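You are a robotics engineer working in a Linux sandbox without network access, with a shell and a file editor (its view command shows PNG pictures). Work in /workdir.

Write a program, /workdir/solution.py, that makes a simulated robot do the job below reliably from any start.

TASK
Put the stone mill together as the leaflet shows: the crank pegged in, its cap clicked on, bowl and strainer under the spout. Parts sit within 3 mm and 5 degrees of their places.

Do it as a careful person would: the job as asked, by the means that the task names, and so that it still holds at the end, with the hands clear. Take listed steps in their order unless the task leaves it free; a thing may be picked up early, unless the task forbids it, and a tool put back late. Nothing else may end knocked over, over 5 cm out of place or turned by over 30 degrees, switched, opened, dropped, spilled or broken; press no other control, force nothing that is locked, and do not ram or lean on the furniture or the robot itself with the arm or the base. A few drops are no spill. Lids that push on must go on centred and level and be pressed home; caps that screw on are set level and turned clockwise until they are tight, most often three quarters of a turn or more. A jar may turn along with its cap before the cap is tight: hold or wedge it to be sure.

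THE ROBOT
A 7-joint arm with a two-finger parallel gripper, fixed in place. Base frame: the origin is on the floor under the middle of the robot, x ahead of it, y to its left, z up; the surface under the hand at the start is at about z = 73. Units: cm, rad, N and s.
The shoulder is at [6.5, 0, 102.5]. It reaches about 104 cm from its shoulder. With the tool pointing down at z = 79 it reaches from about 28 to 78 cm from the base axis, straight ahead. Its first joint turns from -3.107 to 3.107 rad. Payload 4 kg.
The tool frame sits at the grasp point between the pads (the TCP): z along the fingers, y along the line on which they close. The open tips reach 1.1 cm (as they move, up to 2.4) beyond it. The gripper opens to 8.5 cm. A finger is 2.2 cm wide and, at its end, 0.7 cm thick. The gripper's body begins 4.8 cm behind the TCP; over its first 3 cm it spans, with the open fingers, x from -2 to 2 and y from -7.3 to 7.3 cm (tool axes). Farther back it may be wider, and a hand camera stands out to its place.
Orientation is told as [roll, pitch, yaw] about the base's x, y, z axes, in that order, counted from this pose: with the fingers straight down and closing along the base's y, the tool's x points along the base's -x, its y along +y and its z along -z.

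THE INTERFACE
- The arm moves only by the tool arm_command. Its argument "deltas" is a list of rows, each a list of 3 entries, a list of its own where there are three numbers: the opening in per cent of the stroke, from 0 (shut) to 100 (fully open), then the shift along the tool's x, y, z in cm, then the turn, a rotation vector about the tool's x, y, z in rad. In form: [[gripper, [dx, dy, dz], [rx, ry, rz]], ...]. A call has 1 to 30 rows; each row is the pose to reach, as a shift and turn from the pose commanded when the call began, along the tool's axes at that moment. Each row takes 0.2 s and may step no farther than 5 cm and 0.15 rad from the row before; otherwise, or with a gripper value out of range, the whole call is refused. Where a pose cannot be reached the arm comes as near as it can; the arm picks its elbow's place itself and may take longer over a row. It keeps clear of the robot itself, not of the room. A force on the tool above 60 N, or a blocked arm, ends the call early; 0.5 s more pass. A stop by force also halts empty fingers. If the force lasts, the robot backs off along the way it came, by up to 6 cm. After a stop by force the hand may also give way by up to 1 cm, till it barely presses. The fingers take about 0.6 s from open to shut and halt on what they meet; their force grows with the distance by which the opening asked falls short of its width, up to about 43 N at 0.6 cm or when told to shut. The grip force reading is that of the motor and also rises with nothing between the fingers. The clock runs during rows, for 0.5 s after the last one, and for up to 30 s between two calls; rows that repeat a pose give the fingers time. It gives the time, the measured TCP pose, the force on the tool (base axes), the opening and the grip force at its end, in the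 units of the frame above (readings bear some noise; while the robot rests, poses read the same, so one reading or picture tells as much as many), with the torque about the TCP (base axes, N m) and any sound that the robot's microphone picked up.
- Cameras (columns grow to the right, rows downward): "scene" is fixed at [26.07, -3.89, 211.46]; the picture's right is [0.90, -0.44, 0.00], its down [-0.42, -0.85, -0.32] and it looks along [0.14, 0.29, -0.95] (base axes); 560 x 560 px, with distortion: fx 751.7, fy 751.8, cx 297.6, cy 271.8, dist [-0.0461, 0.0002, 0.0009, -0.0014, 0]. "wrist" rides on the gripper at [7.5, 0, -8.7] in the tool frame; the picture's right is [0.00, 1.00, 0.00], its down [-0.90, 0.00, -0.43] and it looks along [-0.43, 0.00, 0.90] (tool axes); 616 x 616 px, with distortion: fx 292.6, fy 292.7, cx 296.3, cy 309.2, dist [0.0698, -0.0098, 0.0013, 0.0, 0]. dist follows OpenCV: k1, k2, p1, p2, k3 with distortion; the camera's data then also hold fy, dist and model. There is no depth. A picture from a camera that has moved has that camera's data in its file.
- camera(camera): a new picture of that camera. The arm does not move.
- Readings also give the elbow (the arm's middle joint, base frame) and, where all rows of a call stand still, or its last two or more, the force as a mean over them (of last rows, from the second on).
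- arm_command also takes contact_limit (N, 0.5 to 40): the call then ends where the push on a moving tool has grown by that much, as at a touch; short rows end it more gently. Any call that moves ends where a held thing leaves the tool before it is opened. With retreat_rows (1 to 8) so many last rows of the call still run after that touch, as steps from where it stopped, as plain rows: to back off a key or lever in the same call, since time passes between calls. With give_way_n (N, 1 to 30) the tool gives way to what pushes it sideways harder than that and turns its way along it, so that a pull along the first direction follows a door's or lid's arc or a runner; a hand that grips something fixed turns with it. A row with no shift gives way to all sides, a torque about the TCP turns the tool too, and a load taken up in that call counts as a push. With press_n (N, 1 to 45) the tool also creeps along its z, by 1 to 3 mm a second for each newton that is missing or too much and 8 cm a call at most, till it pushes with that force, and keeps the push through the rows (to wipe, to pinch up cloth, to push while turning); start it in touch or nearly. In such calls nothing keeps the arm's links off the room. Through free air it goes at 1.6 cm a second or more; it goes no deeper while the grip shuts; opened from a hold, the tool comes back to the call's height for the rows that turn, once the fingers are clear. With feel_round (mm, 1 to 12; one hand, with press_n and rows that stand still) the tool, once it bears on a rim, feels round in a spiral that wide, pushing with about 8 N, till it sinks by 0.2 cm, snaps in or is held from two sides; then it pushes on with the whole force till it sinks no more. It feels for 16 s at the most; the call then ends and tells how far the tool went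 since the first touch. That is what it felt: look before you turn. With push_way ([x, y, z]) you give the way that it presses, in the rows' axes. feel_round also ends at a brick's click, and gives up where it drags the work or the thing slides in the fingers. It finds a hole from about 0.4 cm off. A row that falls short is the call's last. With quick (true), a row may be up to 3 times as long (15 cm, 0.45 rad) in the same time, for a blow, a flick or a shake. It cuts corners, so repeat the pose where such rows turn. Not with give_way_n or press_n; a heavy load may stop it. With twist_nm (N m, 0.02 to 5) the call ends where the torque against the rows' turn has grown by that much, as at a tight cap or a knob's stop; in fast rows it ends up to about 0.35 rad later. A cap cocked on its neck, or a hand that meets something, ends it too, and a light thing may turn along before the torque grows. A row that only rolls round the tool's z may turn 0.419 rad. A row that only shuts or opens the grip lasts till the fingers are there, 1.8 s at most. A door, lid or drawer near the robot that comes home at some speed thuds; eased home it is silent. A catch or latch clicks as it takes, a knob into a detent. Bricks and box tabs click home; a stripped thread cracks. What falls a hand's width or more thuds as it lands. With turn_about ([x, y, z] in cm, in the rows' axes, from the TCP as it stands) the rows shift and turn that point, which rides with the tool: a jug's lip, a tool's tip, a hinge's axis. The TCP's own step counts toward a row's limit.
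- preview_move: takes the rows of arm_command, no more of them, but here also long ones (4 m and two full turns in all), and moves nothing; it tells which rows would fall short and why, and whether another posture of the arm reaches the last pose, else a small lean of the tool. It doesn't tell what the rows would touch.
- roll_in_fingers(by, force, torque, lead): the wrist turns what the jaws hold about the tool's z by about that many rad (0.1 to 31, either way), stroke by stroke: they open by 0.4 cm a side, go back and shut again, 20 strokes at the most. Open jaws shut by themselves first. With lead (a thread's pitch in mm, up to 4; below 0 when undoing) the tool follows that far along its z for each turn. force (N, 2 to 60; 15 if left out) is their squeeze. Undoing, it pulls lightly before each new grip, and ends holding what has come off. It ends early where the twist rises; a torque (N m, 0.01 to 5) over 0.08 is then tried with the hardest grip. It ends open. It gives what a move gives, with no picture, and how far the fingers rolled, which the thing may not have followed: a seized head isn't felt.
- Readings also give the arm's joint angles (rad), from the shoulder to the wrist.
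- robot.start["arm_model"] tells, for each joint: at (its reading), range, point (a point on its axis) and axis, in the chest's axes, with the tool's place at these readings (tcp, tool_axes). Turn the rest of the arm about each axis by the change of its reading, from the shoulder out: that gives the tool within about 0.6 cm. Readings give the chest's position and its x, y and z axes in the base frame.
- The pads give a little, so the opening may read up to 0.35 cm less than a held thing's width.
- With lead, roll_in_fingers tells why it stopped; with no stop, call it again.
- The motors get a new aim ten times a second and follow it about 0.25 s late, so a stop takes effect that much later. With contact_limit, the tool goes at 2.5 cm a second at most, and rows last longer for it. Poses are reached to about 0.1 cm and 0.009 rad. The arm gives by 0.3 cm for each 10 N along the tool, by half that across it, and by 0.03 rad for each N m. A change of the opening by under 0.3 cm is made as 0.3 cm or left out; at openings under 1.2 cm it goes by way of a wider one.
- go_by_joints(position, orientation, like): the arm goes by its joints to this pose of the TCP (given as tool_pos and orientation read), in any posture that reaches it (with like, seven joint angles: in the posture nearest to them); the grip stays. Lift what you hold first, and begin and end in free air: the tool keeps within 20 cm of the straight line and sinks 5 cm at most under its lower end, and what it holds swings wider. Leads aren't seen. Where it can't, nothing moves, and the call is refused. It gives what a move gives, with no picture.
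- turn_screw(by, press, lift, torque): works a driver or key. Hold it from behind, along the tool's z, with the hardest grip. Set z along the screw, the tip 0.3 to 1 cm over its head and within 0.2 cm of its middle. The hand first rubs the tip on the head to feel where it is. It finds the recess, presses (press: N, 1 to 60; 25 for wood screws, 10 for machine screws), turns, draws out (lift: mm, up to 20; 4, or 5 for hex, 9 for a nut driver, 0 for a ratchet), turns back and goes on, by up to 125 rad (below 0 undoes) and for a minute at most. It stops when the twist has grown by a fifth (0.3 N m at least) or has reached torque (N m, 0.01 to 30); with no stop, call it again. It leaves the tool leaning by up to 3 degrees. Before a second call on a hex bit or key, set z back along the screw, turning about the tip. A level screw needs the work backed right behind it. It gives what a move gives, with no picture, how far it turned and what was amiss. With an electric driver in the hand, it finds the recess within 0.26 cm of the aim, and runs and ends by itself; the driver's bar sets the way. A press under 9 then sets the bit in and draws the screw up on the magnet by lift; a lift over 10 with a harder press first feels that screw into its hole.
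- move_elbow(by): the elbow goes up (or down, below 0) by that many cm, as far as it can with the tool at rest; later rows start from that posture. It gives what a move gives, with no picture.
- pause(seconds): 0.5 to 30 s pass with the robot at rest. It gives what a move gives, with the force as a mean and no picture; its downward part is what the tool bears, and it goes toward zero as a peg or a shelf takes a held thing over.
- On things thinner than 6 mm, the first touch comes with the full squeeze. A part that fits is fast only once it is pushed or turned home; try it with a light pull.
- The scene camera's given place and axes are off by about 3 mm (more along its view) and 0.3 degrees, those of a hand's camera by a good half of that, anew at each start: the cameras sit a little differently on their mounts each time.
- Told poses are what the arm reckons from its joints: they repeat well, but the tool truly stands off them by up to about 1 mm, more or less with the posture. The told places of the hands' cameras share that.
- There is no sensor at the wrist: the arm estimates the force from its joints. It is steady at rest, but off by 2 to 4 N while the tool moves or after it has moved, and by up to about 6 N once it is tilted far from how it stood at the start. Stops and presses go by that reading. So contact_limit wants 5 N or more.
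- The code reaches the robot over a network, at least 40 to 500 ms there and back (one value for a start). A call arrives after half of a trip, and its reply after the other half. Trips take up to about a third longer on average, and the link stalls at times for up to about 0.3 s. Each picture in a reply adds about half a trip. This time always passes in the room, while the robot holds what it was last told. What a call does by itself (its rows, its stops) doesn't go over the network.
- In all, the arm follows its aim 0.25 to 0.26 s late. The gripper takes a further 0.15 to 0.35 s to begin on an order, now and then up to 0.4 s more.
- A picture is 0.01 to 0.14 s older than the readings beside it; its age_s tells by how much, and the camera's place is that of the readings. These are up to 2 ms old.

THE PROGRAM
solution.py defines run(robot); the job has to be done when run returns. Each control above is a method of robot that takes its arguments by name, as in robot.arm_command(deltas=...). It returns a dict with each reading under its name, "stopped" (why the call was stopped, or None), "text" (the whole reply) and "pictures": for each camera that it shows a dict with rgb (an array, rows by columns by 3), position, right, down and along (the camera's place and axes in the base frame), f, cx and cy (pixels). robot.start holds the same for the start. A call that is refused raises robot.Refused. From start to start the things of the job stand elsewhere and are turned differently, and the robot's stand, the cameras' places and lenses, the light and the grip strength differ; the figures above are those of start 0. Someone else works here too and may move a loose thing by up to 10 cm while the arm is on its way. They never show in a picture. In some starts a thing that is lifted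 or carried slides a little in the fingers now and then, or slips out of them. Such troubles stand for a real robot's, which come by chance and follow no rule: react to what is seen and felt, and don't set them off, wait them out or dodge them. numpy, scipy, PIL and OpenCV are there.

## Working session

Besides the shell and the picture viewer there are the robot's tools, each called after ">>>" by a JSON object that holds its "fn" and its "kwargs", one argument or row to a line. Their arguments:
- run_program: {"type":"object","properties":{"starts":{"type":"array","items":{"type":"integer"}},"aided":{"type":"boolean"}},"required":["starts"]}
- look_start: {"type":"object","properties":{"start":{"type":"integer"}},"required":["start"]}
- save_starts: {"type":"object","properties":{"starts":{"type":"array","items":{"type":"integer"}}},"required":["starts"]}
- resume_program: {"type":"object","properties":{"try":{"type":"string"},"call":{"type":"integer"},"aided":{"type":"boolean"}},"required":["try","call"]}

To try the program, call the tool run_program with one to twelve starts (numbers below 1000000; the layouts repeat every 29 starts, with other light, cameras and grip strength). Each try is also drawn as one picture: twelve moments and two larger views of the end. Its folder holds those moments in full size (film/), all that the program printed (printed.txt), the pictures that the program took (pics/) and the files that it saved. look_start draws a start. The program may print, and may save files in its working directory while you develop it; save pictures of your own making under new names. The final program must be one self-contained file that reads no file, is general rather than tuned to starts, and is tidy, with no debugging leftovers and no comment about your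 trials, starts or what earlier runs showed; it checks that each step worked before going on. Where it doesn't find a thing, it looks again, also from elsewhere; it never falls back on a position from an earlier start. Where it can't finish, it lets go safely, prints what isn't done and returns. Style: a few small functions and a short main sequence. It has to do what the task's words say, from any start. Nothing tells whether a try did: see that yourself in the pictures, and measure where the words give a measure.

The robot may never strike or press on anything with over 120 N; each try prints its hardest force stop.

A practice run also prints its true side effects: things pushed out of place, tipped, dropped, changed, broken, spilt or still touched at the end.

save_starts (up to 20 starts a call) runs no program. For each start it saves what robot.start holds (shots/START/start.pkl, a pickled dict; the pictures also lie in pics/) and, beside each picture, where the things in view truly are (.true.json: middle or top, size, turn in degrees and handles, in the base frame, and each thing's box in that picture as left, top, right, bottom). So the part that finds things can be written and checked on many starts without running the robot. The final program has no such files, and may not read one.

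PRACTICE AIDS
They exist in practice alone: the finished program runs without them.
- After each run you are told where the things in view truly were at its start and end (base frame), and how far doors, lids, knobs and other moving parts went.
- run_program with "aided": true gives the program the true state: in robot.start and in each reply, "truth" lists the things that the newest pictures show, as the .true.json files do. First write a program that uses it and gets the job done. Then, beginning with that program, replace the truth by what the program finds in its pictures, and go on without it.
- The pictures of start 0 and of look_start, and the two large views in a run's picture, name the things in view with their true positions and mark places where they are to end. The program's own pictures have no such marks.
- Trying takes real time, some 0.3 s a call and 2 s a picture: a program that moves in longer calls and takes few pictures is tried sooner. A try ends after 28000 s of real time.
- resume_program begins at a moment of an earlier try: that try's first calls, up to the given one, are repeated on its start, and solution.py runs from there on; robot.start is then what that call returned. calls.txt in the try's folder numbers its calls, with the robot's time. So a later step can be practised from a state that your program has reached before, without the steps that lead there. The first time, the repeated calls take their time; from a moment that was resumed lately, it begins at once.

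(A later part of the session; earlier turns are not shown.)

```bash
cd /workdir && cat src/f_plan.py src/g_steps.py
```

```text
# ---------------------------------------------------------------- planning grasps and ways

LEANS = np.radians([0, 10, -10, 20, -20, 30, -30])
BOWL_SLOPE = 0.16
CLEARANCE = 2.5

# pose: the part's, turned to suit. grasp: the tool in the part's frame. target: where to set it down, or None to mount it.
Plan = namedtuple("Plan", "cost pose grasp width target", defaults=[None] * 4)
NO_PLAN = Plan(np.inf)


def cheapest(plans):
    return min(plans, key=lambda plan: plan.cost, default=NO_PLAN)


def pinch(point, yaw, lean, width):
    """The tool pose that has the ends of the pads at this point."""
    return hand(point, yaw, lean) * Pose(UP * (0.5 - tip_reach(width)))


def mounting_grasps(part):
    """Ways to hold a part so that it can go into its place."""
    def at(x, y, yaw, lean):
        return pinch([x, y, part.tips + 0.5 + 0.61 * abs(np.sin(lean))], yaw, lean, part.width)

    if part.name == "stone":
        return [at(-1.37, 0, side * np.pi / 2, 0) for side in (-1, 1)]
    if part.name == "bowl":
        return [at(0, 4 * side, 0, lean).turned(-side * BOWL_SLOPE * X, np.array([0, 4 * side, 3.2]))
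                for side in (-1, 1) for lean in LEANS]
    x = {"crank": -2.2, "strainer": 6.0}.get(part.name, 0)
    return [at(x, 0, yaw, lean) for yaw in (0, np.pi)[:1 + (part.name not in ROUND)] for lean in LEANS]


def turning_grasps(part):
    """Ways to hold a part by its waist from any side, each with the width between the fingers."""
    waist = UP * part.waist
    sides = [(0, part.width), (np.pi / 2, 1.9)][:1 + (part.name == "crank")]
    return [(pinch(waist, yaw, lean, width).turned(roll * X, waist), width)
            for roll, width in sides for yaw in (0, np.pi) for lean in around(48)]


def opening_for(width):
    return min(OPEN, max(width + 1.6, 2.4))


def effort(bench, relief, tool, width, rise):
    """How awkward it is to have the tool here on a part this wide; endless if it cannot be."""
    joints = tool.R[2, 2] < -0.35 and abs(tool.R[2, 1]) < 0.3 and posture(tool + UP * rise) and posture(tool)
    if not joints:
        return np.inf
    pads, links, rest = map(tool, gripper_points(round(opening_for(width), 1)))
    pads = np.vstack([pads, tool(gripper_points(round(width, 1))[0])])
    if (max(relief.sunk(pads, 0.25) + 0.05, relief.sunk(links, 0.25) + 0.3, relief.sunk(rest, 0.75) + 0.5) > 0
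            or bench.fouls_wall(rest) or bench.fouls_wall(rest + UP * 10)):
        return np.inf
    crowding = sum(np.clip(relief.sunk(points, margin) + room, 0, 1)
                   for points, margin, room in ((pads, 0.75, 0.1), (links, 0.75, 1), (links, 2.0, 0), (rest, 2.0, 2)))
    span, wrist_radius = span_to(tool + UP * rise), np.hypot(*(tool(-HAND * UP) - SHOULDER)[:2])
    strain = 0.1 * joints[6] ** 2 + 0.3 * joints[4] ** 2 + 0.3 * max(0, span - 70) + 0.3 * max(0, 26 - wrist_radius)
    return crowding + strain + 1.5 * (np.pi - tool.tilt)


def best_place(bench, relief, part, grasp):
    """The easiest turn of a part in its place for this grasp."""
    rise = part.depth + 1 if part.way[2] else 0
    return cheapest(Plan(effort(bench, relief, pose * grasp, part.width, rise), pose)
                    for pose in equivalents(part.name, bench.place_of(part)))


def plan_mounting(bench, relief, part):
    """The grasp that serves best both where the part lies and where it goes."""
    best, poses = NO_PLAN, equivalents(part.name, bench.poses[part.name], flips=True)
    for grasp in mounting_grasps(part):
        taking = cheapest(Plan(effort(bench, relief, pose * grasp, part.width, 1), pose, grasp, part.width)
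                          for pose in poses)
        if taking.cost < best.cost:
            best = cheapest([best, taking._replace(cost=taking.cost + best_place(bench, relief, part, grasp).cost)])
    return best


def ways_to_lift(bench, relief, part, pose):
    """The easiest form of each turning grasp, drawn up where the pads would meet the table."""
    plans, poses = [], equivalents(part.name, pose, flips=True)
    for grasp, width in turning_grasps(part):
        options = []
        for each in poses:
            tool = each * grasp
            if tool.R[2, 2] < -0.35 and abs(tool.R[2, 1]) < 0.3:
                pads = tool(gripper_points(round(width, 1))[0])
                lift = max(0, relief.sunk(pads, 0.25) + 0.12)
                if pads[:, 2].min() + lift < each(UP * part.waist)[2] - 0.25:
                    tool += UP * lift
                    options.append(Plan(effort(bench, relief, tool, width, 3), each, each.inv() * tool, width))
        plans.append(cheapest(options))
    return [plan for plan in plans if plan.cost < np.inf]


def free_spots(bench, relief, near):
    """A few open places on the table that the arm reaches well."""
    spots = table_grid(1.0, radius=68)
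    room = np.minimum(map_at(ndimage.distance_transform_edt(relief.heights < TABLE + 0.05) * CELL, spots),
                      bench.depth(spots) - 3)
    appeal = (room.clip(None, 11) - 0.03 * np.linalg.norm(spots - near, axis=1)
              - 0.3 * (abs(np.hypot(*(spots - SHOULDER)[:, :2].T) - 52) - 8).clip(0))
    chosen = []
    for _ in range(3):
        chosen.append(spots[appeal.argmax()])
        appeal[np.linalg.norm(spots - chosen[-1], axis=1) < 10] = -np.inf
    return chosen


def ways_down(bench, relief, plans, rests, spots):
    """The plans with each target at which their grasp can set the part down, easiest first."""
    targets = [(upright(spot, yaw) * rest, 0.5 * rank) for rank, spot in enumerate(spots)
               for rest in rests for yaw in around(16)]
    found = [cheapest(plan._replace(target=target, cost=plan.cost + extra
                                    + effort(bench, relief, target * plan.grasp + UP * 0.1, plan.width, 3))
                      for plan in plans) for target, extra in targets]
    return sorted((plan for plan in found if plan.cost < np.inf), key=lambda plan: plan.cost)


def plan_righting(bench, relief, part):
    """A move that stands the part up in an open place, or else one after which that can be done."""
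    pose, rests = bench.poses[part.name], resting_poses(part.name)
    spots, plans = free_spots(bench, relief, pose.p), ways_to_lift(bench, relief, part, pose)
    direct = cheapest(ways_down(bench, relief, plans, rests[:1], spots))
    if direct.cost < np.inf:
        return direct
    for plan in ways_down(bench, relief, plans, rests[1:], spots):
        if ways_down(bench, relief, ways_to_lift(bench, relief, part, plan.target), rests[:1], spots[:1]):
            return plan
    return NO_PLAN


def plan_dragging(bench, relief):
    """The open fingers hook behind the stone to draw it within reach. target is the shift."""
    stone, plans = bench.poses["stone"], []
    radius, azimuth = to_polar(stone)[:2]
    for aside in np.radians([0, 15, -15, 30, -30, 45, -45]):
        shift = -heading(azimuth + aside) * max(radius - 70.5, 2) / np.cos(aside)
        if relief.sunk(np.vstack([stone(ring(5, 0.3)) + shift * k / 4 for k in (2, 3, 4)]), 0.75) < 0:
            for lean in np.radians(range(10, 50, 5)):
                tool = upright(stone.p, azimuth + aside) * hand([5.3, 0, 5.3], 0, lean) * Pose([1.1, 0, 2 - tip_reach(5)])
                cost = abs(aside) + sum(effort(bench, relief, tool + shift * k, 3.4, 2) for k in (0, 1))
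                plans.append(Plan(cost, stone, stone.inv() * tool, 3.4, shift))
    return cheapest(plans)


def route(bench, relief, start, goal, points):
    """Poses that take the tool round the base to the goal, with these points of its frame clear of everything."""
    a, b = to_polar(start), to_polar(goal)
    change = abs(b - a)
    count = int(max(np.hypot(change[0], change[1] * max(a[0], b[0])) / 2.2, (change[1] + change[3:].sum()) / 0.1)) + 2
    even, options = np.linspace(0, 1, count), []
    for turning, dip in ((even, 0), (even ** 3, 0), (1 - (1 - even) ** 3, 0), (even, 8), (even, 16)):
        track = a + (b - a) * np.c_[even, even, even, turning, turning, turning]
        track[:, 0] -= dip * np.sin(np.pi * even)
        lifts = [relief.sunk(from_polar(*place)(points), 2.0) + CLEARANCE for place in track]
        floor = ndimage.maximum_filter1d(track[:, 2] + np.clip(lifts, 0, None), 3)
        track[:, 2] = np.minimum(np.maximum.accumulate(floor), np.maximum.accumulate(floor[::-1])[::-1])
        poses = [within_reach(from_polar(*place)) for place in track]
        faults = sum(bench.fouls_wall(pose(points)) + (not posture(pose)) for pose in poses)
        options.append((20 * faults + 0.3 * track[:, 2].max() + 0.1 * dip + 0.5 * (turning is not even), poses))
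    poses = [start] + min(options, key=lambda option: option[0])[1] + [goal]
    return [within_reach(pose) for pair in zip(poses, poses[1:]) for pose in between(*pair, 3.0)]


# ---------------------------------------------------------------- looking round

def travel(arm, bench, goal, name=None):
    """Goes to the goal over everything, with the named part in the fingers if there is one."""
    points = list(gripper_points(round(arm.width if arm.held else arm.opening, 1)))
    if arm.held:
        points.append(arm.held(corners(name)[::3]))
    relief = bench.relief(without=name if arm.held else None)
    if not arm.follow(route(bench, relief, arm.pose, goal, np.vstack(points))):
        raise Trouble("the arm was stopped on its way")


def overhead(arm, bench, azimuth, radius, z):
    """The tool pose in which the wrist camera looks straight down from about this place."""
    spot = SHOULDER * X + np.clip(radius, 32, 72) * heading(azimuth) + UP * z
    along = bench.table.R @ Y * np.sign(bench.table.inv()(spot)[1])
    spot -= along * max(0, 17 - bench.inboard(spot))
    tool = hand([0, 0, 0], to_polar(Pose(spot))[1], np.radians(25))
    tool += spot - tool(arm.mount.p)
    return tool + UP * max(0, bench.relief().sunk(tool(np.vstack(gripper_points(OPEN))), 2.0) + 5)


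def look_from(arm, bench, places, name=None):
    views = []
    for place in places:
        travel(arm, bench, overhead(arm, bench, *place), name)
        views.append(arm.look())
    return views


def survey_places(bench, round_number):
    """Camera places over the whole work area; they differ from round to round."""
    turn, out = 0.2 * np.sin(2 * round_number), 6 * (round_number % 3)
    return [(bench.azimuth + turn + aside, radius + out, 117) for aside, radius in
            ((0.6, 36), (0, 36), (-0.6, 36), (-0.35, 58), (0.3, 58))]


def survey(arm, bench):
    """Finds the table, the wrist camera's true place and every thing of the job."""
    eye = eye_of(arm.robot.start["pictures"]["scene"])
    bench.azimuth = to_polar(eye * Pose(UP * (TABLE - eye.p[2]) / eye.R[2, 2]))[1] + 0.1
    places, shots = survey_places(bench, 0), []
    for place in places[:3]:
        arm.swing(overhead(arm, bench, *place))
        shots.append((arm.picture(), arm.pose))
    arm.mount = calibrate([picture for picture, _ in shots], arm.mount, arm.width)
    views = [View(picture, tool, arm.mount, arm.width) for picture, tool in shots]
    bench.table, bench.half_length = find_table(views)
    views += look_from(arm, bench, places[3:])
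    rounds = iter(range(1, 4))
    for name in ("bed", "block", "strainer", "stone", "bowl", "hopper", "crank", "spindle",
                 "grip", "bush", "cap", "peg", "pin"):
        while (match := detect(bench, views, name)).score < FOUND:
            number = next(rounds, None)
            if number is None:
                raise Failure("the %s was not found" % name)
            views += look_from(arm, bench, survey_places(bench, number))
        bench.poses[name] = match.pose
    bench.ground = map_clutter(bench, views)


def search(arm, bench, name, holding=None):
    """Finds a thing again: round where it last was, then ever more widely."""
    near, views = bench.poses[name](middle(name)), []
    radius, azimuth = to_polar(Pose(near))[:2]
    rounds = [[(azimuth + aside / radius, radius + out, TABLE + 37) for aside, out in ((-8, -10), (0, 2), (8, -10))]]
    for number, places in enumerate(rounds + [survey_places(bench, k) for k in range(3)]):
        views += look_from(arm, bench, places, holding)
        match = detect(bench, views, name, *((near, 22) if number == 0 else ()))
        for part in PARTS:
            if part.name == name and part.parent in bench.mounted + ["bed"]:
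                match = best_of([match, in_place(bench, views, part)])
        if match.score > (LIKELY if number == 0 else FOUND):
            return bench.move(name, match.pose)
    raise Failure("the %s was not found again" % name)


# ---------------------------------------------------------------- measuring at close range

# How far each part of the mill may have shifted and turned since it was last measured.
PLAY = {"bed": [0.3, 0.3, 0.3, 0.002, 0.002, 0.01], "stone": [0.05, 0.05, 0.1, 0.002, 0.002, 0.05],
        "crank": [0.1, 0.1, 0.05, 0.005, 0.01, 0.02], "spindle": [0.05, 0.05, 0.03, 0.015, 0.015, 0]}


def measure_mill(bench, view, name):
    """Measures the bed and each part on it up to the named one. Tells whether the bed is where it was."""
    if name in PARENTS and not measure_mill(bench, view, PARENTS[name]):
        return False
    slack = PLAY.get(name, [0.05, 0.05, 0.05, 0, 0, 0])
    match = judge([view], name, bench.poses[name], bench.solids(without=name), slack)
    if match.score > FOUND:
        bench.move(name, match.pose)
    return name != "bed" or match.score > FOUND


def measure_held(arm, bench, view, part):
    """Measures how the part sits in the fingers, where it may have slid."""
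    pads = view.tool(UP * (tip_reach(part.width) - 1))
    x, y, z = view.tool.R.T

    def attempt(shift, turn):
        pose = (view.tool * arm.held).turned(turn * y, pads) + shift
        slack = [np.r_[move, 0, 0, 0] for move in (0.15 * x, 0.05 * y, 0.15 * z)]
        slack += [np.r_[np.cross(axis, pose.p - pads), axis] for axis in (0.01 * x, 0.04 * y, 0.01 * z)]
        return judge([view], part.name, pose, bench.solids(without=part.name), slack)

    match = attempt(0 * z, 0)
    if match.score < LIKELY:
        slid = best_of(attempt(along * z + across * x, turn) for along, across, turn in
                       ((0.5, 0, 0), (1, 0, 0), (-0.5, 0, 0), (0, 0.5, 0), (0, -0.5, 0),
                        (0, 0, 0.15), (0, 0, -0.15), (0.3, 0, 0.3), (0.3, 0, -0.3)))
        match = slid if slid.score > match.score + 0.05 else match
    if match.score > FOUND / 2:
        arm.held = view.tool.inv() * match.pose
    bench.poses[part.name] = view.tool * arm.held
    return match.score > FOUND / 2


def in_place(bench, views, part):
    """Fits a part in its place, which it may fall short of."""
    place = bench.place_of(part)
    slack = [np.r_[move, 0, 0, 0] for move in (0.04 * X, 0.04 * Y, 0.04 * UP, 0.3 * place.R @ part.way)]
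    slack += [np.r_[0, 0, 0, turn] for turn in (0.01 * X, 0.01 * Y, 0.03 * UP)]
    return best_of(judge(views, part.name, place + place.R @ part.way * -short, bench.solids(without=part.name), slack)
                   for short in (0, 0.6))


def misfit(bench, part):
    """How far a part is short of its place, beside it, and tilted or turned from it."""
    pose, place = bench.poses[part.name], bench.place_of(part)
    offs = [place.inv() * each for each in equivalents(part.name, pose, flips=True)]
    off = min(offs, key=lambda each: each.tilt)
    angle = off.tilt if part.name in ROUND else np.linalg.norm(turn_of(off.R))
    return -off.p @ part.way, np.linalg.norm(np.cross(off.p, part.way)), angle


def seated(bench, part):
    short, beside, angle = misfit(bench, part)
    return short < 0.28 and beside < 0.3 and angle < 0.075 and (part.name != "cap" or bench.clicked)


# ---------------------------------------------------------------- handling parts

def make_plan(bench, part):
    relief = bench.relief(without=part.name)
    plan = plan_mounting(bench, relief, part)
    if plan.cost == np.inf and part.name == "stone":
        plan = plan_dragging(bench, relief)
    elif plan.cost == np.inf and part.waist:
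        plan = plan_righting(bench, relief, part)
    if plan.cost == np.inf:
        raise Trouble("the fingers cannot get at it")
    return plan


def over(plan, name, room):
    """The plan's grasp, raised till the finger tips are this far above the part."""
    tool = plan.pose * plan.grasp
    tips = tool(gripper_points(round(plan.width, 1))[0])[:, 2].min()
    return within_reach(tool + UP * (plan.pose(corners(name))[:, 2].max() + room - tips))


def approach(arm, bench, part):
    """Hovers over the part, measures it, and returns the plan for it as it lies."""
    for _ in range(3):
        plan = make_plan(bench, part)
        arm.opening = OPEN
        travel(arm, bench, over(plan, part.name, 2.5))
        match = refit(bench, [arm.look()], part.name, plan.pose, 0.5)
        if match.score < FOUND:
            raise Trouble("it is not where it was")
        bench.poses[part.name] = match.pose
        if apart(part.name, match.pose, plan.pose) < 0.8:
            return plan._replace(pose=match.pose)
    raise Trouble("it could not be measured")


def lower_onto(arm, plan, name, shift):
    """Brings the open fingers down round the part. Returns how far above the planned grasp they stopped."""
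    goal = plan.pose * plan.grasp + shift
    arm.opening = opening_for(plan.width)
    arm.line(over(plan, name, 0.6) + shift)
    if not arm.line(goal, 0.4, contact_limit=10):
        arm.line(arm.pose + UP * 0.15)
    short = arm.pose.p[2] - goal.p[2]
    if short > (1.0 if name == "stone" else 0.5):
        raise Trouble("the fingers met something")
    return short


def take(arm, part, plan):
    """Grips the part. One finger takes the stone by its feed hole."""
    shift = plan.pose.R @ X * -0.52 * (part.name == "stone")
    short = lower_onto(arm, plan, part.name, shift)
    arm.line(plan.pose * plan.grasp + UP * short)
    arm.grip(0)
    if abs(arm.width - plan.width) > 0.5:
        raise Trouble("the fingers did not close on it")
    arm.held = (plan.pose * plan.grasp + UP * short).inv() * plan.pose


def drag(arm, bench, plan):
    lower_onto(arm, plan, "stone", 0 * UP)
    arm.line(arm.pose + (plan.target + unit(plan.target)), 0.4, contact_limit=30)
    bench.poses["stone"] = plan.pose + plan.target
    arm.line(arm.pose + -unit(plan.target))


def release(arm, bench, part):
    """Opens the fingers and lifts them off the part."""
    pose = bench.poses[part.name] = arm.pose * arm.held if arm.held else bench.poses[part.name]
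    in_feed_hole = arm.held and part.name == "stone"
    arm.grip(arm.width + 1.4)
    if in_feed_hole:
        arm.line(arm.pose + pose.R @ X * -0.52)
    arm.line(within_reach(arm.pose + UP * 5))


def set_down(arm, bench, part, target):
    travel(arm, bench, target * arm.held.inv() + UP * 2, part.name)
    measure_held(arm, bench, arm.look(), part)
    goal = target * arm.held.inv()
    arm.line(goal + UP * 0.5)
    arm.line(goal + UP * -0.25, 0.1, contact_limit=5)
    release(arm, bench, part)
    bench.poses[part.name] = target


def standing_off(bench, part, gap):
    """The shift from a part's place to where it is this far from going in. Bowl and strainer clear the spout."""
    outward = bench.poses["bed"].R @ X * (2 + gap) * (part.name in ("bowl", "strainer"))
    return outward - bench.poses[part.parent].R @ part.way * (part.depth + gap)


def aim(arm, bench, part):
    """Measures the held part and the mill. Returns the tool pose at which the part is in its place."""
    view = arm.look()
    if not measure_held(arm, bench, view, part):
        raise Trouble("it is not in the fingers as it should be")
    if not measure_mill(bench, view, part.parent):
        search(arm, bench, "bed", part.name)
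        raise Trouble("the mill has been moved")
    pose, place = bench.poses[part.name], bench.place_of(part)
    if part.name in ROUND:
        place = place * upright([0, 0, 0], (place.inv() * pose).yaw)
    return place * arm.held.inv()


def push_in(arm, bench, part, goal):
    """Pushes the held part toward its place and tells whether it got there."""
    way = bench.poses[part.parent].R @ part.way
    arm.line(goal + way * 0.3, 0.15, contact_limit=8)
    if (goal.p - arm.pose.p) @ way > 0.25:
        arm.press(way, 10, 2, feel_round=4)
    measure_held(arm, bench, arm.look(), part)
    return misfit(bench, part)[0] < 0.25


def click_cap(arm, bench):
    """Presses the cap ever harder until it is heard to snap on, then eases off."""
    start = arm.pose
    for force in (14, 20, 26, 32, 38):
        arm.press(-UP, force, 2)
        if re.search("snap|click", arm.reply["text"]):
            bench.clicked = True
            break
    arm.line(start + UP * 0.15, 0.3)


def insert(arm, bench, part):
    """Carries the held part to the mill and puts it in."""
    place = best_place(bench, bench.relief(without=part.name), part, arm.held.inv())
    travel(arm, bench, place.pose * arm.held.inv() + standing_off(bench, part, 2), part.name)
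    for _ in range(3):
        for _ in range(4):
            before, goal = arm.pose, aim(arm, bench, part)
            arm.line(within_reach(goal + standing_off(bench, part, 0.5)))
            if np.linalg.norm(arm.pose.p - before.p) < 0.2:
                break
        mouth = goal + bench.poses[part.parent].R @ part.way * -(part.depth + 0.4)
        arm.line(mouth)
        if push_in(arm, bench, part, goal):
            return
        arm.line(mouth, 0.5)
    raise Trouble("it does not go in")


def handle(arm, bench, part):
    """Does the next thing that brings a part nearer to its place."""
    plan = approach(arm, bench, part)
    if part.name == "stone" and plan.target is not None:
        return drag(arm, bench, plan)
    short, beside, angle = misfit(bench, part)
    take(arm, part, plan)
    if plan.target is not None:
        return set_down(arm, bench, part, plan.target)
    if short < part.depth - 0.3 and beside < 0.4 and angle < 0.15:
        push_in(arm, bench, part, aim(arm, bench, part))
    else:
        arm.line(within_reach(arm.pose + UP * 2.5), 0.6)
        insert(arm, bench, part)
    if part.name == "cap":
        click_cap(arm, bench)
    release(arm, bench, part)
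    arm.grip(OPEN)
    view = arm.look()
    measure_mill(bench, view, part.parent)
    match = in_place(bench, [view], part)
    if match.score < FOUND:
        raise Trouble("it is not in its place")
    bench.poses[part.name] = match.pose


def let_go(arm, bench, part):
    """Frees the hand; a part still in it is first set down in an open place."""
    if arm.held:
        relief = bench.relief(without=part.name)
        holding = [Plan(0, None, arm.held.inv(), arm.width)]
        plan = cheapest(ways_down(bench, relief, holding, resting_poses(part.name)[:1],
                                  free_spots(bench, relief, arm.pose.p)))
        if plan.target:
            with suppress(Trouble):
                set_down(arm, bench, part, plan.target)
    release(arm, bench, part)
    arm.grip(OPEN)


def mount(arm, bench, part):
    lost = False
    for _ in range(10):
        try:
            if lost:
                search(arm, bench, part.name)
                lost = False
            if not seated(bench, part):
                handle(arm, bench, part)
            if seated(bench, part):
                return bench.mounted.append(part.name)
        except (Trouble, arm.robot.Refused) as trouble:
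            print("%s: %s" % (part.name, trouble))
            let_go(arm, bench, part)
            lost = True
    raise Failure("the %s could not be put in its place" % part.name)


def run(robot):
    arm, bench = Arm(robot), Bench()
    try:
        survey(arm, bench)
        for part in PARTS:
            mount(arm, bench, part)
        print("The mill is put together.")
    except (Failure, Trouble, robot.Refused) as failure:
        print("Stopped, as %s. Not done: %s." % (failure, ", ".join(p.name for p in PARTS if p.name not in bench.mounted)))
```

```bash
cd /workdir && cat dev/logged.py dev/draw.py dev/inject.py dev/env.py dev/data.py dev/crop.py; ls runs; ls runs/013_start30; cat runs/013_start30/log.txt | cut -c1-220 | head -120
```

```text
import time as _time
SHORT={'mill bed':'bed','bronze bush':'bush','pivot pin':'pin','upper millstone':'stone','crank arm':'crank','locking peg':'peg','crank spindle':'spindle','crank grip':'grip','bean hopper':'hopper','soy milk bowl':'bowl','strainer':'strainer','spindle cap':'cap','peg block':'block'}
LOG=[]; IMS=[]; TRUE={}; ARM=[]; VIEWS=[]
def note(*a): LOG.append('%5.0f '%(ARM[0].reply['time_s'] if ARM else 0)+' '.join(('%.2f'%x if isinstance(x,float) else str(x)) for x in a))
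def terr(n,pose):
    t=TRUE.get(n)
    if not t or pose is None: return ''
    return 'err %s tilt %d'%(pose(middle(n))-t['centre'],t['tilt'])+(' yaw %.0f'%np.degrees(wrap(pose.yaw-np.radians(t['yaw']))) if n not in ROUND else '')
KNOWN=('time_s','tool_pos','orientation','ft_force','ft_torque','grip_width','gripper_force','joint angles','elbow','chest position','chest axes',"joints allow a turn about the tool's z of",'truth','mean force')
_note=Arm.note
def anote(self,reply):
    ARM[:]=[self]; self.reply=reply
    odd=[re.sub(r'(\d\.\d\d)\d+',r'\1',l)[:150] for l in reply['text'].split('\n') if l and not l.startswith(KNOWN) and 'picture' not in l and '.png' not in l]
    odd=[l.replace('the force on the tool changed by as much as was asked','contact').split('; the commanded')[0] for l in odd]
    if odd and reply['time_s']>0: note('    !',odd,'F',np.array(reply['ft_force']),'z %.1f'%reply['tool_pos'][2],'w',reply['grip_width'])
    _note(self,reply)
Arm.note=anote
class Spy:
    def __init__(s,r): s.r=r
    def __getattr__(s,k): return getattr(s.r,k)
    def camera(s,**k):
        reply=s.r.camera(**k)
        for t in reply.get('truth') or []:
            if t['name'] in SHORT: TRUE[SHORT[t['name']]]=t
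        return reply
def wrapfn(name,after):
    f=globals()[name]
    def g(*a,**k):
        r=f(*a,**k); after(r,*a,**k); return r
    globals()[name]=g
def pic(view,n,pose,bench,label):
    if pose is not None: IMS.append(show(view,SHAPES[n],pose,220,bench.solids(without=n),'%s %s %.0f'%(label,n,ARM[0].reply['time_s'])))
LAST={}
wrapfn('judge',lambda r,views,n,*a,**k: LAST.__setitem__(n,max(r.score,LAST.get(n,0))))
def score(n): return 's%.2f'%LAST.pop(n,-1)
def nearest(views,pose): return min(views,key=lambda v:np.linalg.norm(v.project(pose.p)-[300,220]))
def a_detect(r,bench,views,n,*a):
    LAST.clear()
    if r.score<.6 or len(views)!=5 or r.pose.tilt>.05: note('detect',n,r.pose,r.score,terr(n,r.pose)); r.pose and pic(nearest(views,r.pose),n,r.pose,bench,'det')
wrapfn('detect',a_detect)
def a_refit(r,bench,views,n,pose,shift):
    if len(views)==1: LAST.clear(); note('  hover',n,r.pose,r.score,'moved %.2f'%apart(n,pose,r.pose),terr(n,r.pose)); pic(views[0],n,r.pose,bench,'hov')
wrapfn('refit',a_refit)
wrapfn('make_plan',lambda r,bench,part: note('plan',part.name,r.cost,'lean %.0f'%np.degrees(np.pi-(r.pose*r.grasp).tilt),'target',r.target,'q',np.array(ARM[0].reply['joint angles'])))
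def a_take(r,arm,part,plan): note('  took',part.name,'w',arm.width,'short %.2f'%(arm.pose.p-(plan.pose*plan.grasp).p)[2]); LAST['held']=arm.held
wrapfn('take',a_take)
def a_held(r,arm,bench,view,part):
    d=LAST.get('held',arm.held); LAST['held']=arm.held; n=part.name
    note('  held',n,score(n),'slid',arm.held(UP*part.tips)-d(UP*part.tips),np.degrees(turn_of(arm.held.R@d.R.T)).round(1),'misfit',np.array(misfit(bench,part)) if part.parent in bench.poses else '',terr(n,bench.poses[n])); pic(view,n,bench.poses[n],bench,'held')
wrapfn('measure_held',a_held)
MILL=[]
def a_mill(r,bench,view,n): MILL.append(n+' '+score(n)+(' '+terr(n,bench.poses[n]) if TRUE else ''))
wrapfn('measure_mill',a_mill)
def a_aim(r,arm,bench,part): note('    mill',' | '.join(MILL)); MILL.clear()
wrapfn('aim',a_aim)
wrapfn('push_in',lambda r,arm,bench,part,goal: note('  pushed',part.name,r,'left %.2f'%((goal.p-arm.pose.p)@bench.poses[part.parent].R@part.way),'F',np.array(arm.reply['ft_force'])))
def a_place(r,bench,views,part):
    n=part.name; old=bench.poses[n]; bench.poses[n]=r.pose; note('  in_place',n,r.score,'misfit',np.array(misfit(bench,part)),terr(n,r.pose),' | '.join(MILL)); bench.poses[n]=old; MILL.clear(); LAST.clear(); pic(nearest(views,r.pose),n,r.pose,bench,'in')
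wrapfn('in_place',a_place)
wrapfn('click_cap',lambda r,arm,bench: note('  clicked',bench.clicked))
_print=print
def print(*a): note('##',*a); _print('%.0f'%ARM[0].reply['time_s'],*a)
_run=run
def run(robot):
    t0=_time.process_time()
    try: _run(Spy(robot))
    finally:
        note('cpu',_time.process_time()-t0)
        open('log.txt','w').write('\n'.join(LOG)+'\n')
        for k in range(0,len(IMS),40): cv2.imwrite('dbg%d.png'%(k//40),tile(IMS[k:k+40],8))
def show(view,shape,pose,size=420,others=(),label=''):
    a,n,_=outline(view,shape,pose,others); uv=view.project(pose(a))
    allp=view.project(pose(np.vstack([s.points for s in shape.solids]))).clip(0,len(view.rgb))
    c=(allp.max(0)+allp.min(0))/2; z=min(7,size/((allp.max(0)-allp.min(0)).max()+36))
    M=np.array([[z,0,size/2-c[0]*z],[0,z,size/2-c[1]*z]]); im=cv2.warpAffine(np.clip(view.rgb[:,:,::-1]*1.2,0,255).astype('u1'),M,(size,size),flags=cv2.INTER_CUBIC)
    for q in uv*z+M[:,2]: cv2.circle(im,tuple(np.round(q*8).astype(int)),6,(255,0,255),-1,cv2.LINE_AA,3)
    cv2.putText(im,label,(4,16),0,.5,(0,255,255),1,cv2.LINE_AA)
    return im
def tile(ims,n=4):
    ims=list(ims)+[ims[0]*0]*(-len(ims)%n); return np.vstack([np.hstack(ims[i:i+n]) for i in range(0,len(ims),n)])
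Pose.__repr__=lambda s:'(%.2f %.2f %.2f yaw %.1f tilt %.1f)'%(*s.p,np.degrees(s.yaw),np.degrees(s.tilt))
np.set_printoptions(precision=2,suppress=True,linewidth=170)
_insert=insert
def insert(arm,bench,part):
    if part.name in DROP:
        h,lean=DROP.pop(part.name); spot=free_spots(bench,bench.relief(without=part.name),arm.pose.p)[0]
        travel(arm,bench,hand(spot+UP*(h+4),to_polar(Pose(spot))[1]+(spot[0]*7%2-1),np.radians(lean)),part.name)
        arm.grip(OPEN); bench.poses[part.name]=Pose(spot)
        raise Trouble('injected drop')
    _insert(arm,bench,part)
import glob,sys,pickle,os,time,json
sys.path.insert(0,'/workdir/dev')
exec(compile(''.join(open(f).read() for f in sorted(glob.glob('/workdir/src/*.py')))+open('/workdir/dev/draw.py').read(),'/workdir/dev/_all.py','exec'))
open('/workdir/dev/_all.py','w').write(''.join(open(f).read() for f in sorted(glob.glob('/workdir/src/*.py')))+open('/workdir/dev/draw.py').read())
from truth import truth
from env import *
from cam import start
from truth import SHORT
NOMINAL_MOUNT = Pose([7.54, 0, -8.82], [[0, -0.903, -0.4297], [1, 0, 0], [0, -0.4297, 0.903]])
def tp(t,n):
    yaw=np.radians(t['yaw']); return upright(np.array([*t['centre'][:2],t['foot_top_z'][0]])-{'bed':5.5,'strainer':1.5}.get(n,0)*heading(yaw),yaw)
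def eye_of(c): return Pose(c['position'],spin(turn_of(np.array([c["right"], c["down"], c["along"]]).T)))
def survey_data(s):
    L=pickle.load(open(f'/workdir/runs/008_start{s}/log.pkl','rb')); w=L[0][1]; m=calibrate([l[0] for l in L[:3]],NOMINAL_MOUNT,w)
    T={n:tp(t,n) for n,t in truth(s).items() if n in SHAPES}
    for l in L[:5]:
        for t in l[6] or []:
            n=SHORT.get(t['name'])
            if n in SHAPES: T[n]=tp(t,n)
    return [View(l[0],eye_of(l[0])*NOMINAL_MOUNT.inv(),m,w) for l in L],T
from data import *
def load(f):
    d=json.load(open(f[:-4]+'.json')); d['rgb']=cv2.imread(f)[:,:,::-1]; return View(d,eye_of(d),Pose(),8.5)
def crop(v,p,r,size=300):
    c=v.project(np.array(p,float)); z=size/(2*r*v.focal[0]/max(1,(np.array(p)-v.eye.p)@v.eye.R[:,2]))
    return cv2.warpAffine(np.clip(v.rgb[:,:,::-1]*1.3,0,255).astype('u1'),np.array([[z,0,size/2-c[0]*z],[0,z,size/2-c[1]*z]]),(size,size),flags=cv2.INTER_CUBIC)
if __name__=='__main__':
    p=np.array(list(map(float,sys.argv[2:5]))); c=[]
    for f in sorted(glob.glob(sys.argv[1])):
        v=load(f); uv=v.project(p)
        if (uv>30).all() and (uv<[580,380 if 'wrist' in f else 530]).all():
            im=crop(v,p,float(sys.argv[5])); cv2.putText(im,os.path.basename(f),(4,16),0,.5,(0,255,255)); c.append(im)
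    cv2.imwrite('pics/a.png',tile(c[-10:],5))
003_start14
004_start14
005_start16
006_start16
007_start16
008_start29
008_start30
008_start31
008_start32
008_start33
008_start34
008_start35
008_start36
008_start37
008_start38
009_start14
010_start13
010_start16
010_start8
011_start30
011_start39
011_start41
012_start30
013_start30
calls.txt
dbg0.png
dbg1.png
dbg2.png
film
film.png
log.txt
pics
printed.txt
solution.py
   24 detect hopper (13.10 54.46 73.44 yaw -43.9 tilt 25.4) 0.83 err [0.01 0.17 0.01] tilt 25
   24 detect pin (18.31 51.66 73.38 yaw -45.0 tilt 0.2) 0.52 err [ 0.11  0.16 -0.02] tilt 0
   24 plan bush 0.06 lean 1 target None q [ 0.92  0.3  -0.37  1.59  0.17  0.83 -0.14]
   50   hover bush (33.21 38.80 72.96 yaw 90.7 tilt 0.2) 0.87 moved 0.21 err [ 0.01  0.1  -0.04] tilt 0
   57   took bush w 1.97 short -0.00
   63   held bush s0.79 slid [-0.12 -0.02 -0.08] [ 0.1 -0.2  0. ] misfit [3.49 0.1  0.01] err [0.01 0.14 0.09] tilt 1
   63     mill bed s0.89 err [ 0.01  0.15 -0.02] tilt 0 yaw -0
   65   held bush s0.81 slid [-0.  0. -0.] [-0.   0.2  0. ] misfit [1.87 0.08 0.01] err [0.07 0.11 0.06] tilt 0
   65     mill bed s0.86 err [ 0.04  0.13 -0.03] tilt 0 yaw -0
   72   held bush s0.78 slid [-0.01 -0.01  0.01] [0.  0.1 0. ] misfit [0.05 0.04 0.01] err [-0.02  0.12  0.03] tilt 0
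   72   pushed bush True left 0.06 F [-1.8 -1.   5.8]
   78   in_place bush 0.90 misfit [-0.    0.02  0.  ] err [-0.02  0.12 -0.03] tilt 0 bed s0.91 err [ 0.02  0.16 -0.03] tilt 0 yaw -0
   78 plan pin 0.53 lean 0 target None q [ 0.85  0.97 -0.23  0.73  0.19  1.45  0.04]
   84   hover pin (18.18 51.51 73.38 yaw 146.3 tilt 0.1) 0.48 moved 0.20 err [-0.02  0.01 -0.02] tilt 0
   91   took pin w 0.96 short 0.02
   99   held pin s0.49 slid [-0.08 -0.03 -0.01] [ 0. -1. -0.] misfit [4.27 0.06 0.02] err [0.05 0.11 0.04] tilt 0
   99     mill bed s0.88 err [ 0.07  0.13 -0.02] tilt 0 yaw -0 | bush s0.87 err [ 0.02  0.1  -0.02] tilt 0
  101   held pin s0.64 slid [0.01 0.01 0.01] [-0.   0.1 -0. ] misfit [2.72 0.05 0.01] err [ 0.04  0.05 -0.01] tilt 1
  101     mill bed s0.88 err [ 0.05  0.12 -0.02] tilt 0 yaw -0 | bush s0.95 err [ 0.02  0.09 -0.03] tilt 0
  110   held pin s0.55 slid [-0.01 -0.03  0.01] [ 0.  -0.1  0. ] misfit [0.02 0.09 0.  ] err [ 0.05  0.16 -0.01] tilt 1
  110   pushed pin True left 0.03 F [-1.2 -1.6  6.1]
  116   in_place pin 0.50 misfit [-0.13  0.01  0.  ] err [ 0.05  0.15 -0.16] tilt 0 bed s0.90 err [ 0.06  0.17 -0.02] tilt 0 yaw -0 | bush s0.98 err [ 0.04  0.15 -0.04] tilt 0
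  116 plan stone 1.31 lean 25 target [-1.53 -4.01 -0.  ] q [ 0.86  0.94 -0.17  0.74  0.14  1.44 -0.14]
  121   hover stone (32.57 69.77 72.99 yaw 121.5 tilt 0.3) 0.92 moved 0.17 err [0.07 0.16 0.01] tilt 0 yaw -0
  130 plan stone 0.65 lean 0 target None q [ 1.13  1.07 -0.17  1.06  0.24  0.59 -0.14]
  139   hover stone (31.25 66.30 73.02 yaw 121.0 tilt 0.2) 0.97 moved 0.65 err [ 0.05 -0.09  0.04] tilt 0 yaw 0
  146   took stone w 7.16 short 0.41
  154     ! ['stopped in row 25: the held thing left the tool'] F [-0.8 -1.1  1.9] z 96.0 w 2.75
  154 ## stone: it slipped out of the fingers
  170 detect stone (33.83 72.17 73.03 yaw -154.5 tilt 0.3) 0.53 err [0.13 0.25 0.05] tilt 180 yaw 146
  170   in_place stone 0.41 misfit [-0.13  0.01  0.01] err [ 11.99 -19.7   11.68] tilt 180 yaw -112 
  194 detect stone (33.83 72.16 73.03 yaw 58.9 tilt 0.2) 0.96 err [0.13 0.25 0.05] tilt 180 yaw -0
  194   in_place stone 0.39 misfit [-0.09  0.01  0.01] err [ 11.98 -19.69  11.72] tilt 180 yaw -112 
  194 plan stone 1.56 lean 25 target [-2.46 -6.38 -0.  ] q [ 0.92  0.31 -0.37  1.58  0.18  0.84 -0.15]
  202   hover stone (33.76 72.04 72.98 yaw 58.4 tilt 0.1) 0.93 moved 0.20 err [ 0.06  0.13 -0.  ] tilt 180 yaw -1
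  213 plan stone 0.21 lean 0 target None q [ 1.11  1.08 -0.22  1.05  0.32  0.61 -0.2 ]
  218   hover stone (31.52 65.96 72.91 yaw 61.2 tilt 0.1) 0.36 moved 0.63 err [ 0.01 -0.34 -0.07] tilt 180 yaw 2
  222     ! ['stopped in row 7: contact'] F [ 0.1  0.9 -0.4] z 78.5 w 8.47
  223 ## stone: the fingers met something
  239 detect stone (31.54 66.28 73.01 yaw 58.9 tilt 0.3) 0.96 err [0.04 0.17 0.03] tilt 180 yaw -0
  239   in_place stone 0.37 misfit [-0.11  0.02  0.01] err [ 14.19 -13.92  11.7 ] tilt 180 yaw -112 
  239 plan stone 0.21 lean 0 target None q [ 1.1   0.43 -0.3   1.64  0.23  0.67 -0.19]
  247   hover stone (31.46 66.07 73.09 yaw 59.5 tilt 0.1) 0.94 moved 0.29 err [-0.04 -0.03  0.11] tilt 180 yaw 0
  255   took stone w 7.16 short 0.50
  264   held stone s0.88 slid [0.02 0.01 0.55] [ 0.5 -0.8 -0.2] misfit [4.25 0.03 0.  ] err [0.08 0.11 0.16] tilt 179 yaw 1
  264     mill bed s0.87 err [ 0.06  0.15 -0.01] tilt 0 yaw -0
  267   held stone s0.90 slid [-0.    0.    0.01] [0.1 0.  0.1] misfit [3.53 0.04 0.01] err [0.06 0.05 0.14] tilt 179 yaw 1
  267     mill bed s0.85 err [ 0.08  0.15 -0.03] tilt 0 yaw -0
  272     ! ['stopped in row 6: contact'] F [-0.6 -0.2 -3.7] z 93.1 w 7.16
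  289     ! ['the tool went since the first touch: [-0.1, 0.0, -0.01]'] F [ 0.5 -1.4  1.6] z 93.0 w 7.16
  289   held stone s0.87 slid [ 0.  0. -0.] [ 0.1  0.1 -0.1] misfit [3.12 0.17 0.01] err [0.03 0.14 0.11] tilt 179 yaw 1
  289   pushed stone False left 3.10 F [ 0.5 -1.4  1.6]
  291   held stone s0.87 slid [-0.  0.  0.] [-0.  -0.1 -0.1] misfit [3.14 0.02 0.  ] err [0.08 0.08 0.14] tilt 179 yaw 1
  291     mill bed s0.84 err [ 0.09  0.14 -0.01] tilt 0 yaw -0
  293   held stone s0.86 slid [-0. -0.  0.] [ 0. -0. -0.] misfit [3.45 0.01 0.01] err [0.1  0.08 0.15] tilt 179 yaw 1
  293     mill bed s0.85 err [ 0.1   0.15 -0.02] tilt 0 yaw -0
  298     ! ['stopped in row 7: contact'] F [ 1.  -0.2 -3.8] z 93.1 w 7.16
  315     ! ['the tool went since the first touch: [-0.05, -0.07, -0.01]'] F [-0.3  0.8 -0.4] z 93.0 w 7.16
  315   held stone s0.84 slid [0. 0. 0.] [ 0.   0.1 -0. ] misfit [3.09 0.13 0.01] err [0.09 0.13 0.09] tilt 179 yaw 1
  315   pushed stone False left 3.08 F [-0.3  0.8 -0.4]
  317   held stone s0.90 slid [-0. -0.  0.] [-0.  -0.1  0. ] misfit [3.14 0.07 0.01] err [0.04 0.08 0.14] tilt 180 yaw 1
  317     mill bed s0.85 err [ 0.08  0.14 -0.02] tilt 0 yaw -0
  319   held stone s0.90 slid [-0.  0. -0.] [-0. -0. -0.] misfit [3.43 0.02 0.01] err [0.09 0.08 0.13] tilt 180 yaw 1
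  319     mill bed s0.84 err [ 0.1   0.14 -0.04] tilt 0 yaw -0
  325     ! ['stopped in row 7: contact'] F [-0.4 -1.  -5.2] z 93.1 w 7.16
  342     ! ['the tool went since the first touch: [-0.02, -0.07, -0.02]'] F [ 0.  -1.1  1.7] z 93.0 w 7.16
  342   held stone s0.86 slid [ 0.  0. -0.] [-0.1  0.  -0. ] misfit [3.11 0.15 0.02] err [0.12 0.14 0.09] tilt 179 yaw 0
  342   pushed stone False left 3.10 F [ 0.  -1.1  1.7]
  344 ## stone: it does not go in
  350   held stone s0.81 slid [0.14 0.   0.8 ] [-0.7  1.7  0.5] misfit [-10.78  40.58   0.27] err [0.05 0.12 0.09] tilt 180 yaw 5
  354     ! ['stopped in row 8: contact'] F [ 1.   0.  -6.5] z 79.2 w 7.13
  373 detect stone (66.39 16.95 73.02 yaw -71.8 tilt 0.4) 0.94 err [0.17 0.13 0.04] tilt 180 yaw 0
  373   in_place stone 0.00 misfit [0. 0. 0.] err [-20.48  35.38  11.78] tilt 180 yaw 20 
  373 plan stone 0.03 lean 0 target None q [ 0.19  0.24 -0.25  1.9   0.13  0.58 -0.12]
  379   hover stone (66.26 16.91 73.09 yaw -71.1 tilt 0.2) 0.92 moved 0.21 err [0.05 0.11 0.11] tilt 180 yaw 1
  384     ! ['stopped in row 9: contact'] F [-0.6  0.7  3.2] z 78.3 w 8.53
  388   took stone w 7.16 short 1.14
  397   held stone s0.88 slid [-0.01  0.01  0.5 ] [ 0.4 -0.6 -0.4] misfit [4.36 0.12 0.01] err [0.05 0.08 0.14] tilt 180 yaw 0
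  397     mill bed s0.87 err [0.08 0.15 0.01] tilt 0 yaw -0
  399   held stone s0.90 slid [-0.01  0.    0.01] [ 0.  -0.  -0.1] misfit [3.5  0.07 0.01] err [0.04 0.07 0.12] tilt 180 yaw 0
  399     mill bed s0.86 err [ 0.06  0.14 -0.02] tilt 0 yaw -0
  405     ! ['stopped in row 7: contact'] F [ 0.6 -0.4 -4.3] z 93.7 w 7.16
  422     ! ['the tool went since the first touch: [-0.07, -0.07, -0.01]'] F [-1.6  0.5 -0.6] z 93.7 w 7.16
  422   held stone s0.88 slid [-0.  0.  0.] [ 0.1  0.1 -0.1] misfit [3.07 0.13 0.01] err [0.08 0.1  0.07] tilt 179 yaw 1
  422   pushed stone False left 3.07 F [-1.6  0.5 -0.6]
  424   held stone s0.90 slid [-0. -0.  0.] [-0. -0. -0.] misfit [3.14 0.04 0.01] err [0.04 0.09 0.14] tilt 179 yaw 1
  424     mill bed s0.85 err [ 0.1   0.16 -0.02] tilt 0 yaw -0
  426   held stone s0.90 slid [ 0.   -0.   -0.01] [-0.  -0.  -0.1] misfit [3.53 0.03 0.01] err [0.03 0.07 0.13] tilt 180 yaw 1
  426     mill bed s0.86 err [ 0.08  0.14 -0.04] tilt 0 yaw -0
  432     ! ['stopped in row 7: contact'] F [-0.5 -1.2 -5.3] z 93.7 w 7.16
  449     ! ['the tool went since the first touch: [-0.13, 0.02, -0.01]'] F [ 1.7 -0.2 -0.9] z 93.7 w 7.16
  449   held stone s0.87 slid [0. 0. 0.] [ 0.   0.1 -0.1] misfit [3.12 0.11 0.01] err [0.06 0.09 0.11] tilt 179 yaw 1
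  449   pushed stone False left 3.11 F [ 1.7 -0.2 -0.9]
  451   held stone s0.89 slid [-0. -0.  0.] [ 0. -0. -0.] misfit [3.14 0.03 0.01] err [0.1  0.09 0.13] tilt 180 yaw 0
  451     mill bed s0.85 err [ 0.07  0.15 -0.01] tilt 0 yaw -0
  453   held stone s0.89 slid [-0.  0. -0.] [-0.1 -0.1  0. ] misfit [3.43 0.01 0.01] err [0.07 0.09 0.14] tilt 180 yaw 0
  453     mill bed s0.86 err [ 0.06  0.15 -0.03] tilt 0 yaw -0
  458     ! ['stopped in row 7: contact'] F [-0.1 -0.5 -3.7] z 93.7 w 7.16
  476     ! ['the tool went since the first touch: [0.0, -0.04, 0.0]'] F [0.5 0.  1.3] z 93.7 w 7.16
  476   held stone s0.87 slid [0. 0. 0.] [0.  0.1 0. ] misfit [3.1  0.18 0.01] err [0.11 0.08 0.09] tilt 179 yaw 0
  476   pushed stone False left 3.10 F [0.5 0.  1.3]
  478 ## stone: it does not go in
  484   held stone s0.90 slid [-0.  0.  0.] [ 0.   0.1 -0. ] misfit [-9.81 40.58  0.26] err [0.05 0.1  0.06] tilt 180 yaw 1
  488     ! ['stopped in row 9: contact'] F [ 0.7 -1.8 -6.9] z 78.9 w 7.16
  507 detect stone (66.18 17.05 73.03 yaw -69.3 tilt 0.3) 0.94 err [0.17 0.14 0.05] tilt 180 yaw -0
  507   in_place stone 0.00 misfit [0. 0. 0.] err [-20.31  35.29  11.79] tilt 180 yaw 17 
  507 plan stone 0.02 lean 0 target None q [ 0.25  0.24 -0.18  1.91  0.09  0.56 -0.08]
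  513   hover stone (66.07 17.01 73.09 yaw -68.5 tilt 0.2) 0.93 moved 0.19 err [0.06 0.11 0.11] tilt 180 yaw 1
  521   took stone w 7.16 short 0.31
  530   held stone s0.70 slid [-0.04  0.01  0.33] [ 0.6 -1.  -0.4] misfit [4.73 0.15 0.02] err [0.13 0.11 0.12] tilt 179 yaw -1
  530     mill bed s0.85 err [ 0.08  0.17 -0.03] tilt 0 yaw -0
  532   held stone s0.85 slid [-0.01  0.01  0.02] [ 0.2  0.1 -0.2] misfit [3.53 0.04 0.  ] err [0.09 0.06 0.12] tilt 179 yaw -0
  532     mill bed s0.83 err [ 0.08  0.15 -0.03] tilt 0 yaw -0
  537     ! ['stopped in row 7: contact'] F [ 2.  -2.1 -5. ] z 92.9 w 7.16
  554     ! ['the tool went since the first touch: [-0.07, -0.02, -0.01]'] F [ 1.3  1.4 -0.6] z 92.8 w 7.16
  554   held stone s0.82 slid [-0.01 -0.   -0.  ] [ 0.1  0.1 -0.2] misfit [3.1  0.18 0.01] err [0.05 0.04 0.09] tilt 179 yaw -0
  554   pushed stone False left 3.09 F [ 1.3  1.4 -0.6]
  556   held stone s0.86 slid [-0.   -0.   -0.01] [ 0.   0.2 -0.4] misfit [3.16 0.1  0.01] err [0.1  0.11 0.14] tilt 179 yaw -0
  556     mill bed s0.85 err [ 0.07  0.15 -0.02] tilt 0 yaw -0
  558   held stone s0.88 slid [ 0.   -0.   -0.01] [-0.1  0.  -0.2] misfit [3.44 0.04 0.01] err [0.02 0.1  0.13] tilt 179 yaw 0
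```

```bash
cd /workdir && ls runs/013_start30/film runs/013_start30/pics | head -60; sed -n 1,90p runs/013_start30/calls.txt | cut -c1-200
```

```text
runs/013_start30/film:
00_0s.png
01_24s.png
02_84s.png
03_113s.png
04_145s.png
05_188s.png
06_267s.png
07_361s.png
08_449s.png
09_561s.png
10_780s.png
11_883s.png

runs/013_start30/pics:
000_scene.json
000_scene.png
000_wrist.json
000_wrist.png
003_wrist.json
003_wrist.png
005_wrist.json
005_wrist.png
008_wrist.json
008_wrist.png
011_wrist.json
011_wrist.png
014_wrist.json
014_wrist.png
017_wrist.json
017_wrist.png
026_wrist.json
026_wrist.png
028_wrist.json
028_wrist.png
033_wrist.json
033_wrist.png
038_wrist.json
038_wrist.png
041_wrist.json
041_wrist.png
050_wrist.json
050_wrist.png
052_wrist.json
052_wrist.png
057_wrist.json
057_wrist.png
062_wrist.json
062_wrist.png
065_wrist.json
065_wrist.png
074_wrist.json
074_wrist.png
088_wrist.json
088_wrist.png
090_wrist.json
090_wrist.png
092_wrist.json
092_wrist.png
095_wrist.json
1 7.8 s go_by_joints
2 8.1 s camera
3 10.6 s go_by_joints
4 10.9 s camera
5 13.4 s go_by_joints
6 13.7 s camera
7 18.5 s arm_command
8 18.7 s camera
9 23.7 s arm_command
10 24.0 s camera
11 50.2 s arm_command
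12 50.5 s camera
13 52.6 s arm_command
14 54.3 s arm_command
15 55.5 s arm_command
16 57.2 s arm_command
17 59.2 s arm_command
18 62.9 s arm_command
19 63.1 s camera
20 64.9 s arm_command
21 65.2 s camera
22 66.9 s arm_command
23 68.1 s arm_command
24 71.8 s arm_command
25 72.1 s camera
26 74.5 s arm_command
27 76.1 s arm_command
28 78.0 s arm_command
29 78.3 s camera
30 83.8 s arm_command
31 84.0 s camera
32 86.2 s arm_command
33 88.4 s arm_command
34 89.5 s arm_command
35 91.1 s arm_command
36 93.1 s arm_command
37 98.6 s arm_command
38 98.9 s camera
39 101.1 s arm_command
40 101.3 s camera
41 103.5 s arm_command
42 104.7 s arm_command
43 109.6 s arm_command
44 109.9 s camera
45 112.7 s arm_command
46 114.3 s arm_command
47 116.2 s arm_command
48 116.5 s camera
49 121.3 s arm_command
50 121.6 s camera
51 123.2 s arm_command
52 125.6 s arm_command
53 129.4 s arm_command
54 130.5 s arm_command
55 137.5 s arm_command
56 139.2 s arm_command
57 139.5 s camera
58 141.1 s arm_command
59 143.6 s arm_command
60 144.8 s arm_command
61 146.5 s arm_command
62 148.5 s arm_command
63 154.5 s arm_command
64 156.2 s arm_command
65 157.8 s arm_command
66 159.5 s arm_command
67 163.2 s arm_command
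68 163.5 s camera
69 166.5 s arm_command
70 166.8 s camera
71 169.8 s arm_command
72 170.0 s camera
73 176.7 s arm_command
74 176.9 s camera
75 180.3 s arm_command
76 180.6 s camera
77 184.1 s arm_command
78 184.3 s camera
79 188.4 s arm_command
80 188.6 s camera
81 193.6 s arm_command
82 193.9 s camera
83 202.0 s arm_command
84 202.2 s camera
85 204.3 s arm_command
86 206.6 s arm_command
87 211.6 s arm_command
88 212.7 s arm_command
89 218.2 s arm_command
90 218.4 s camera
```

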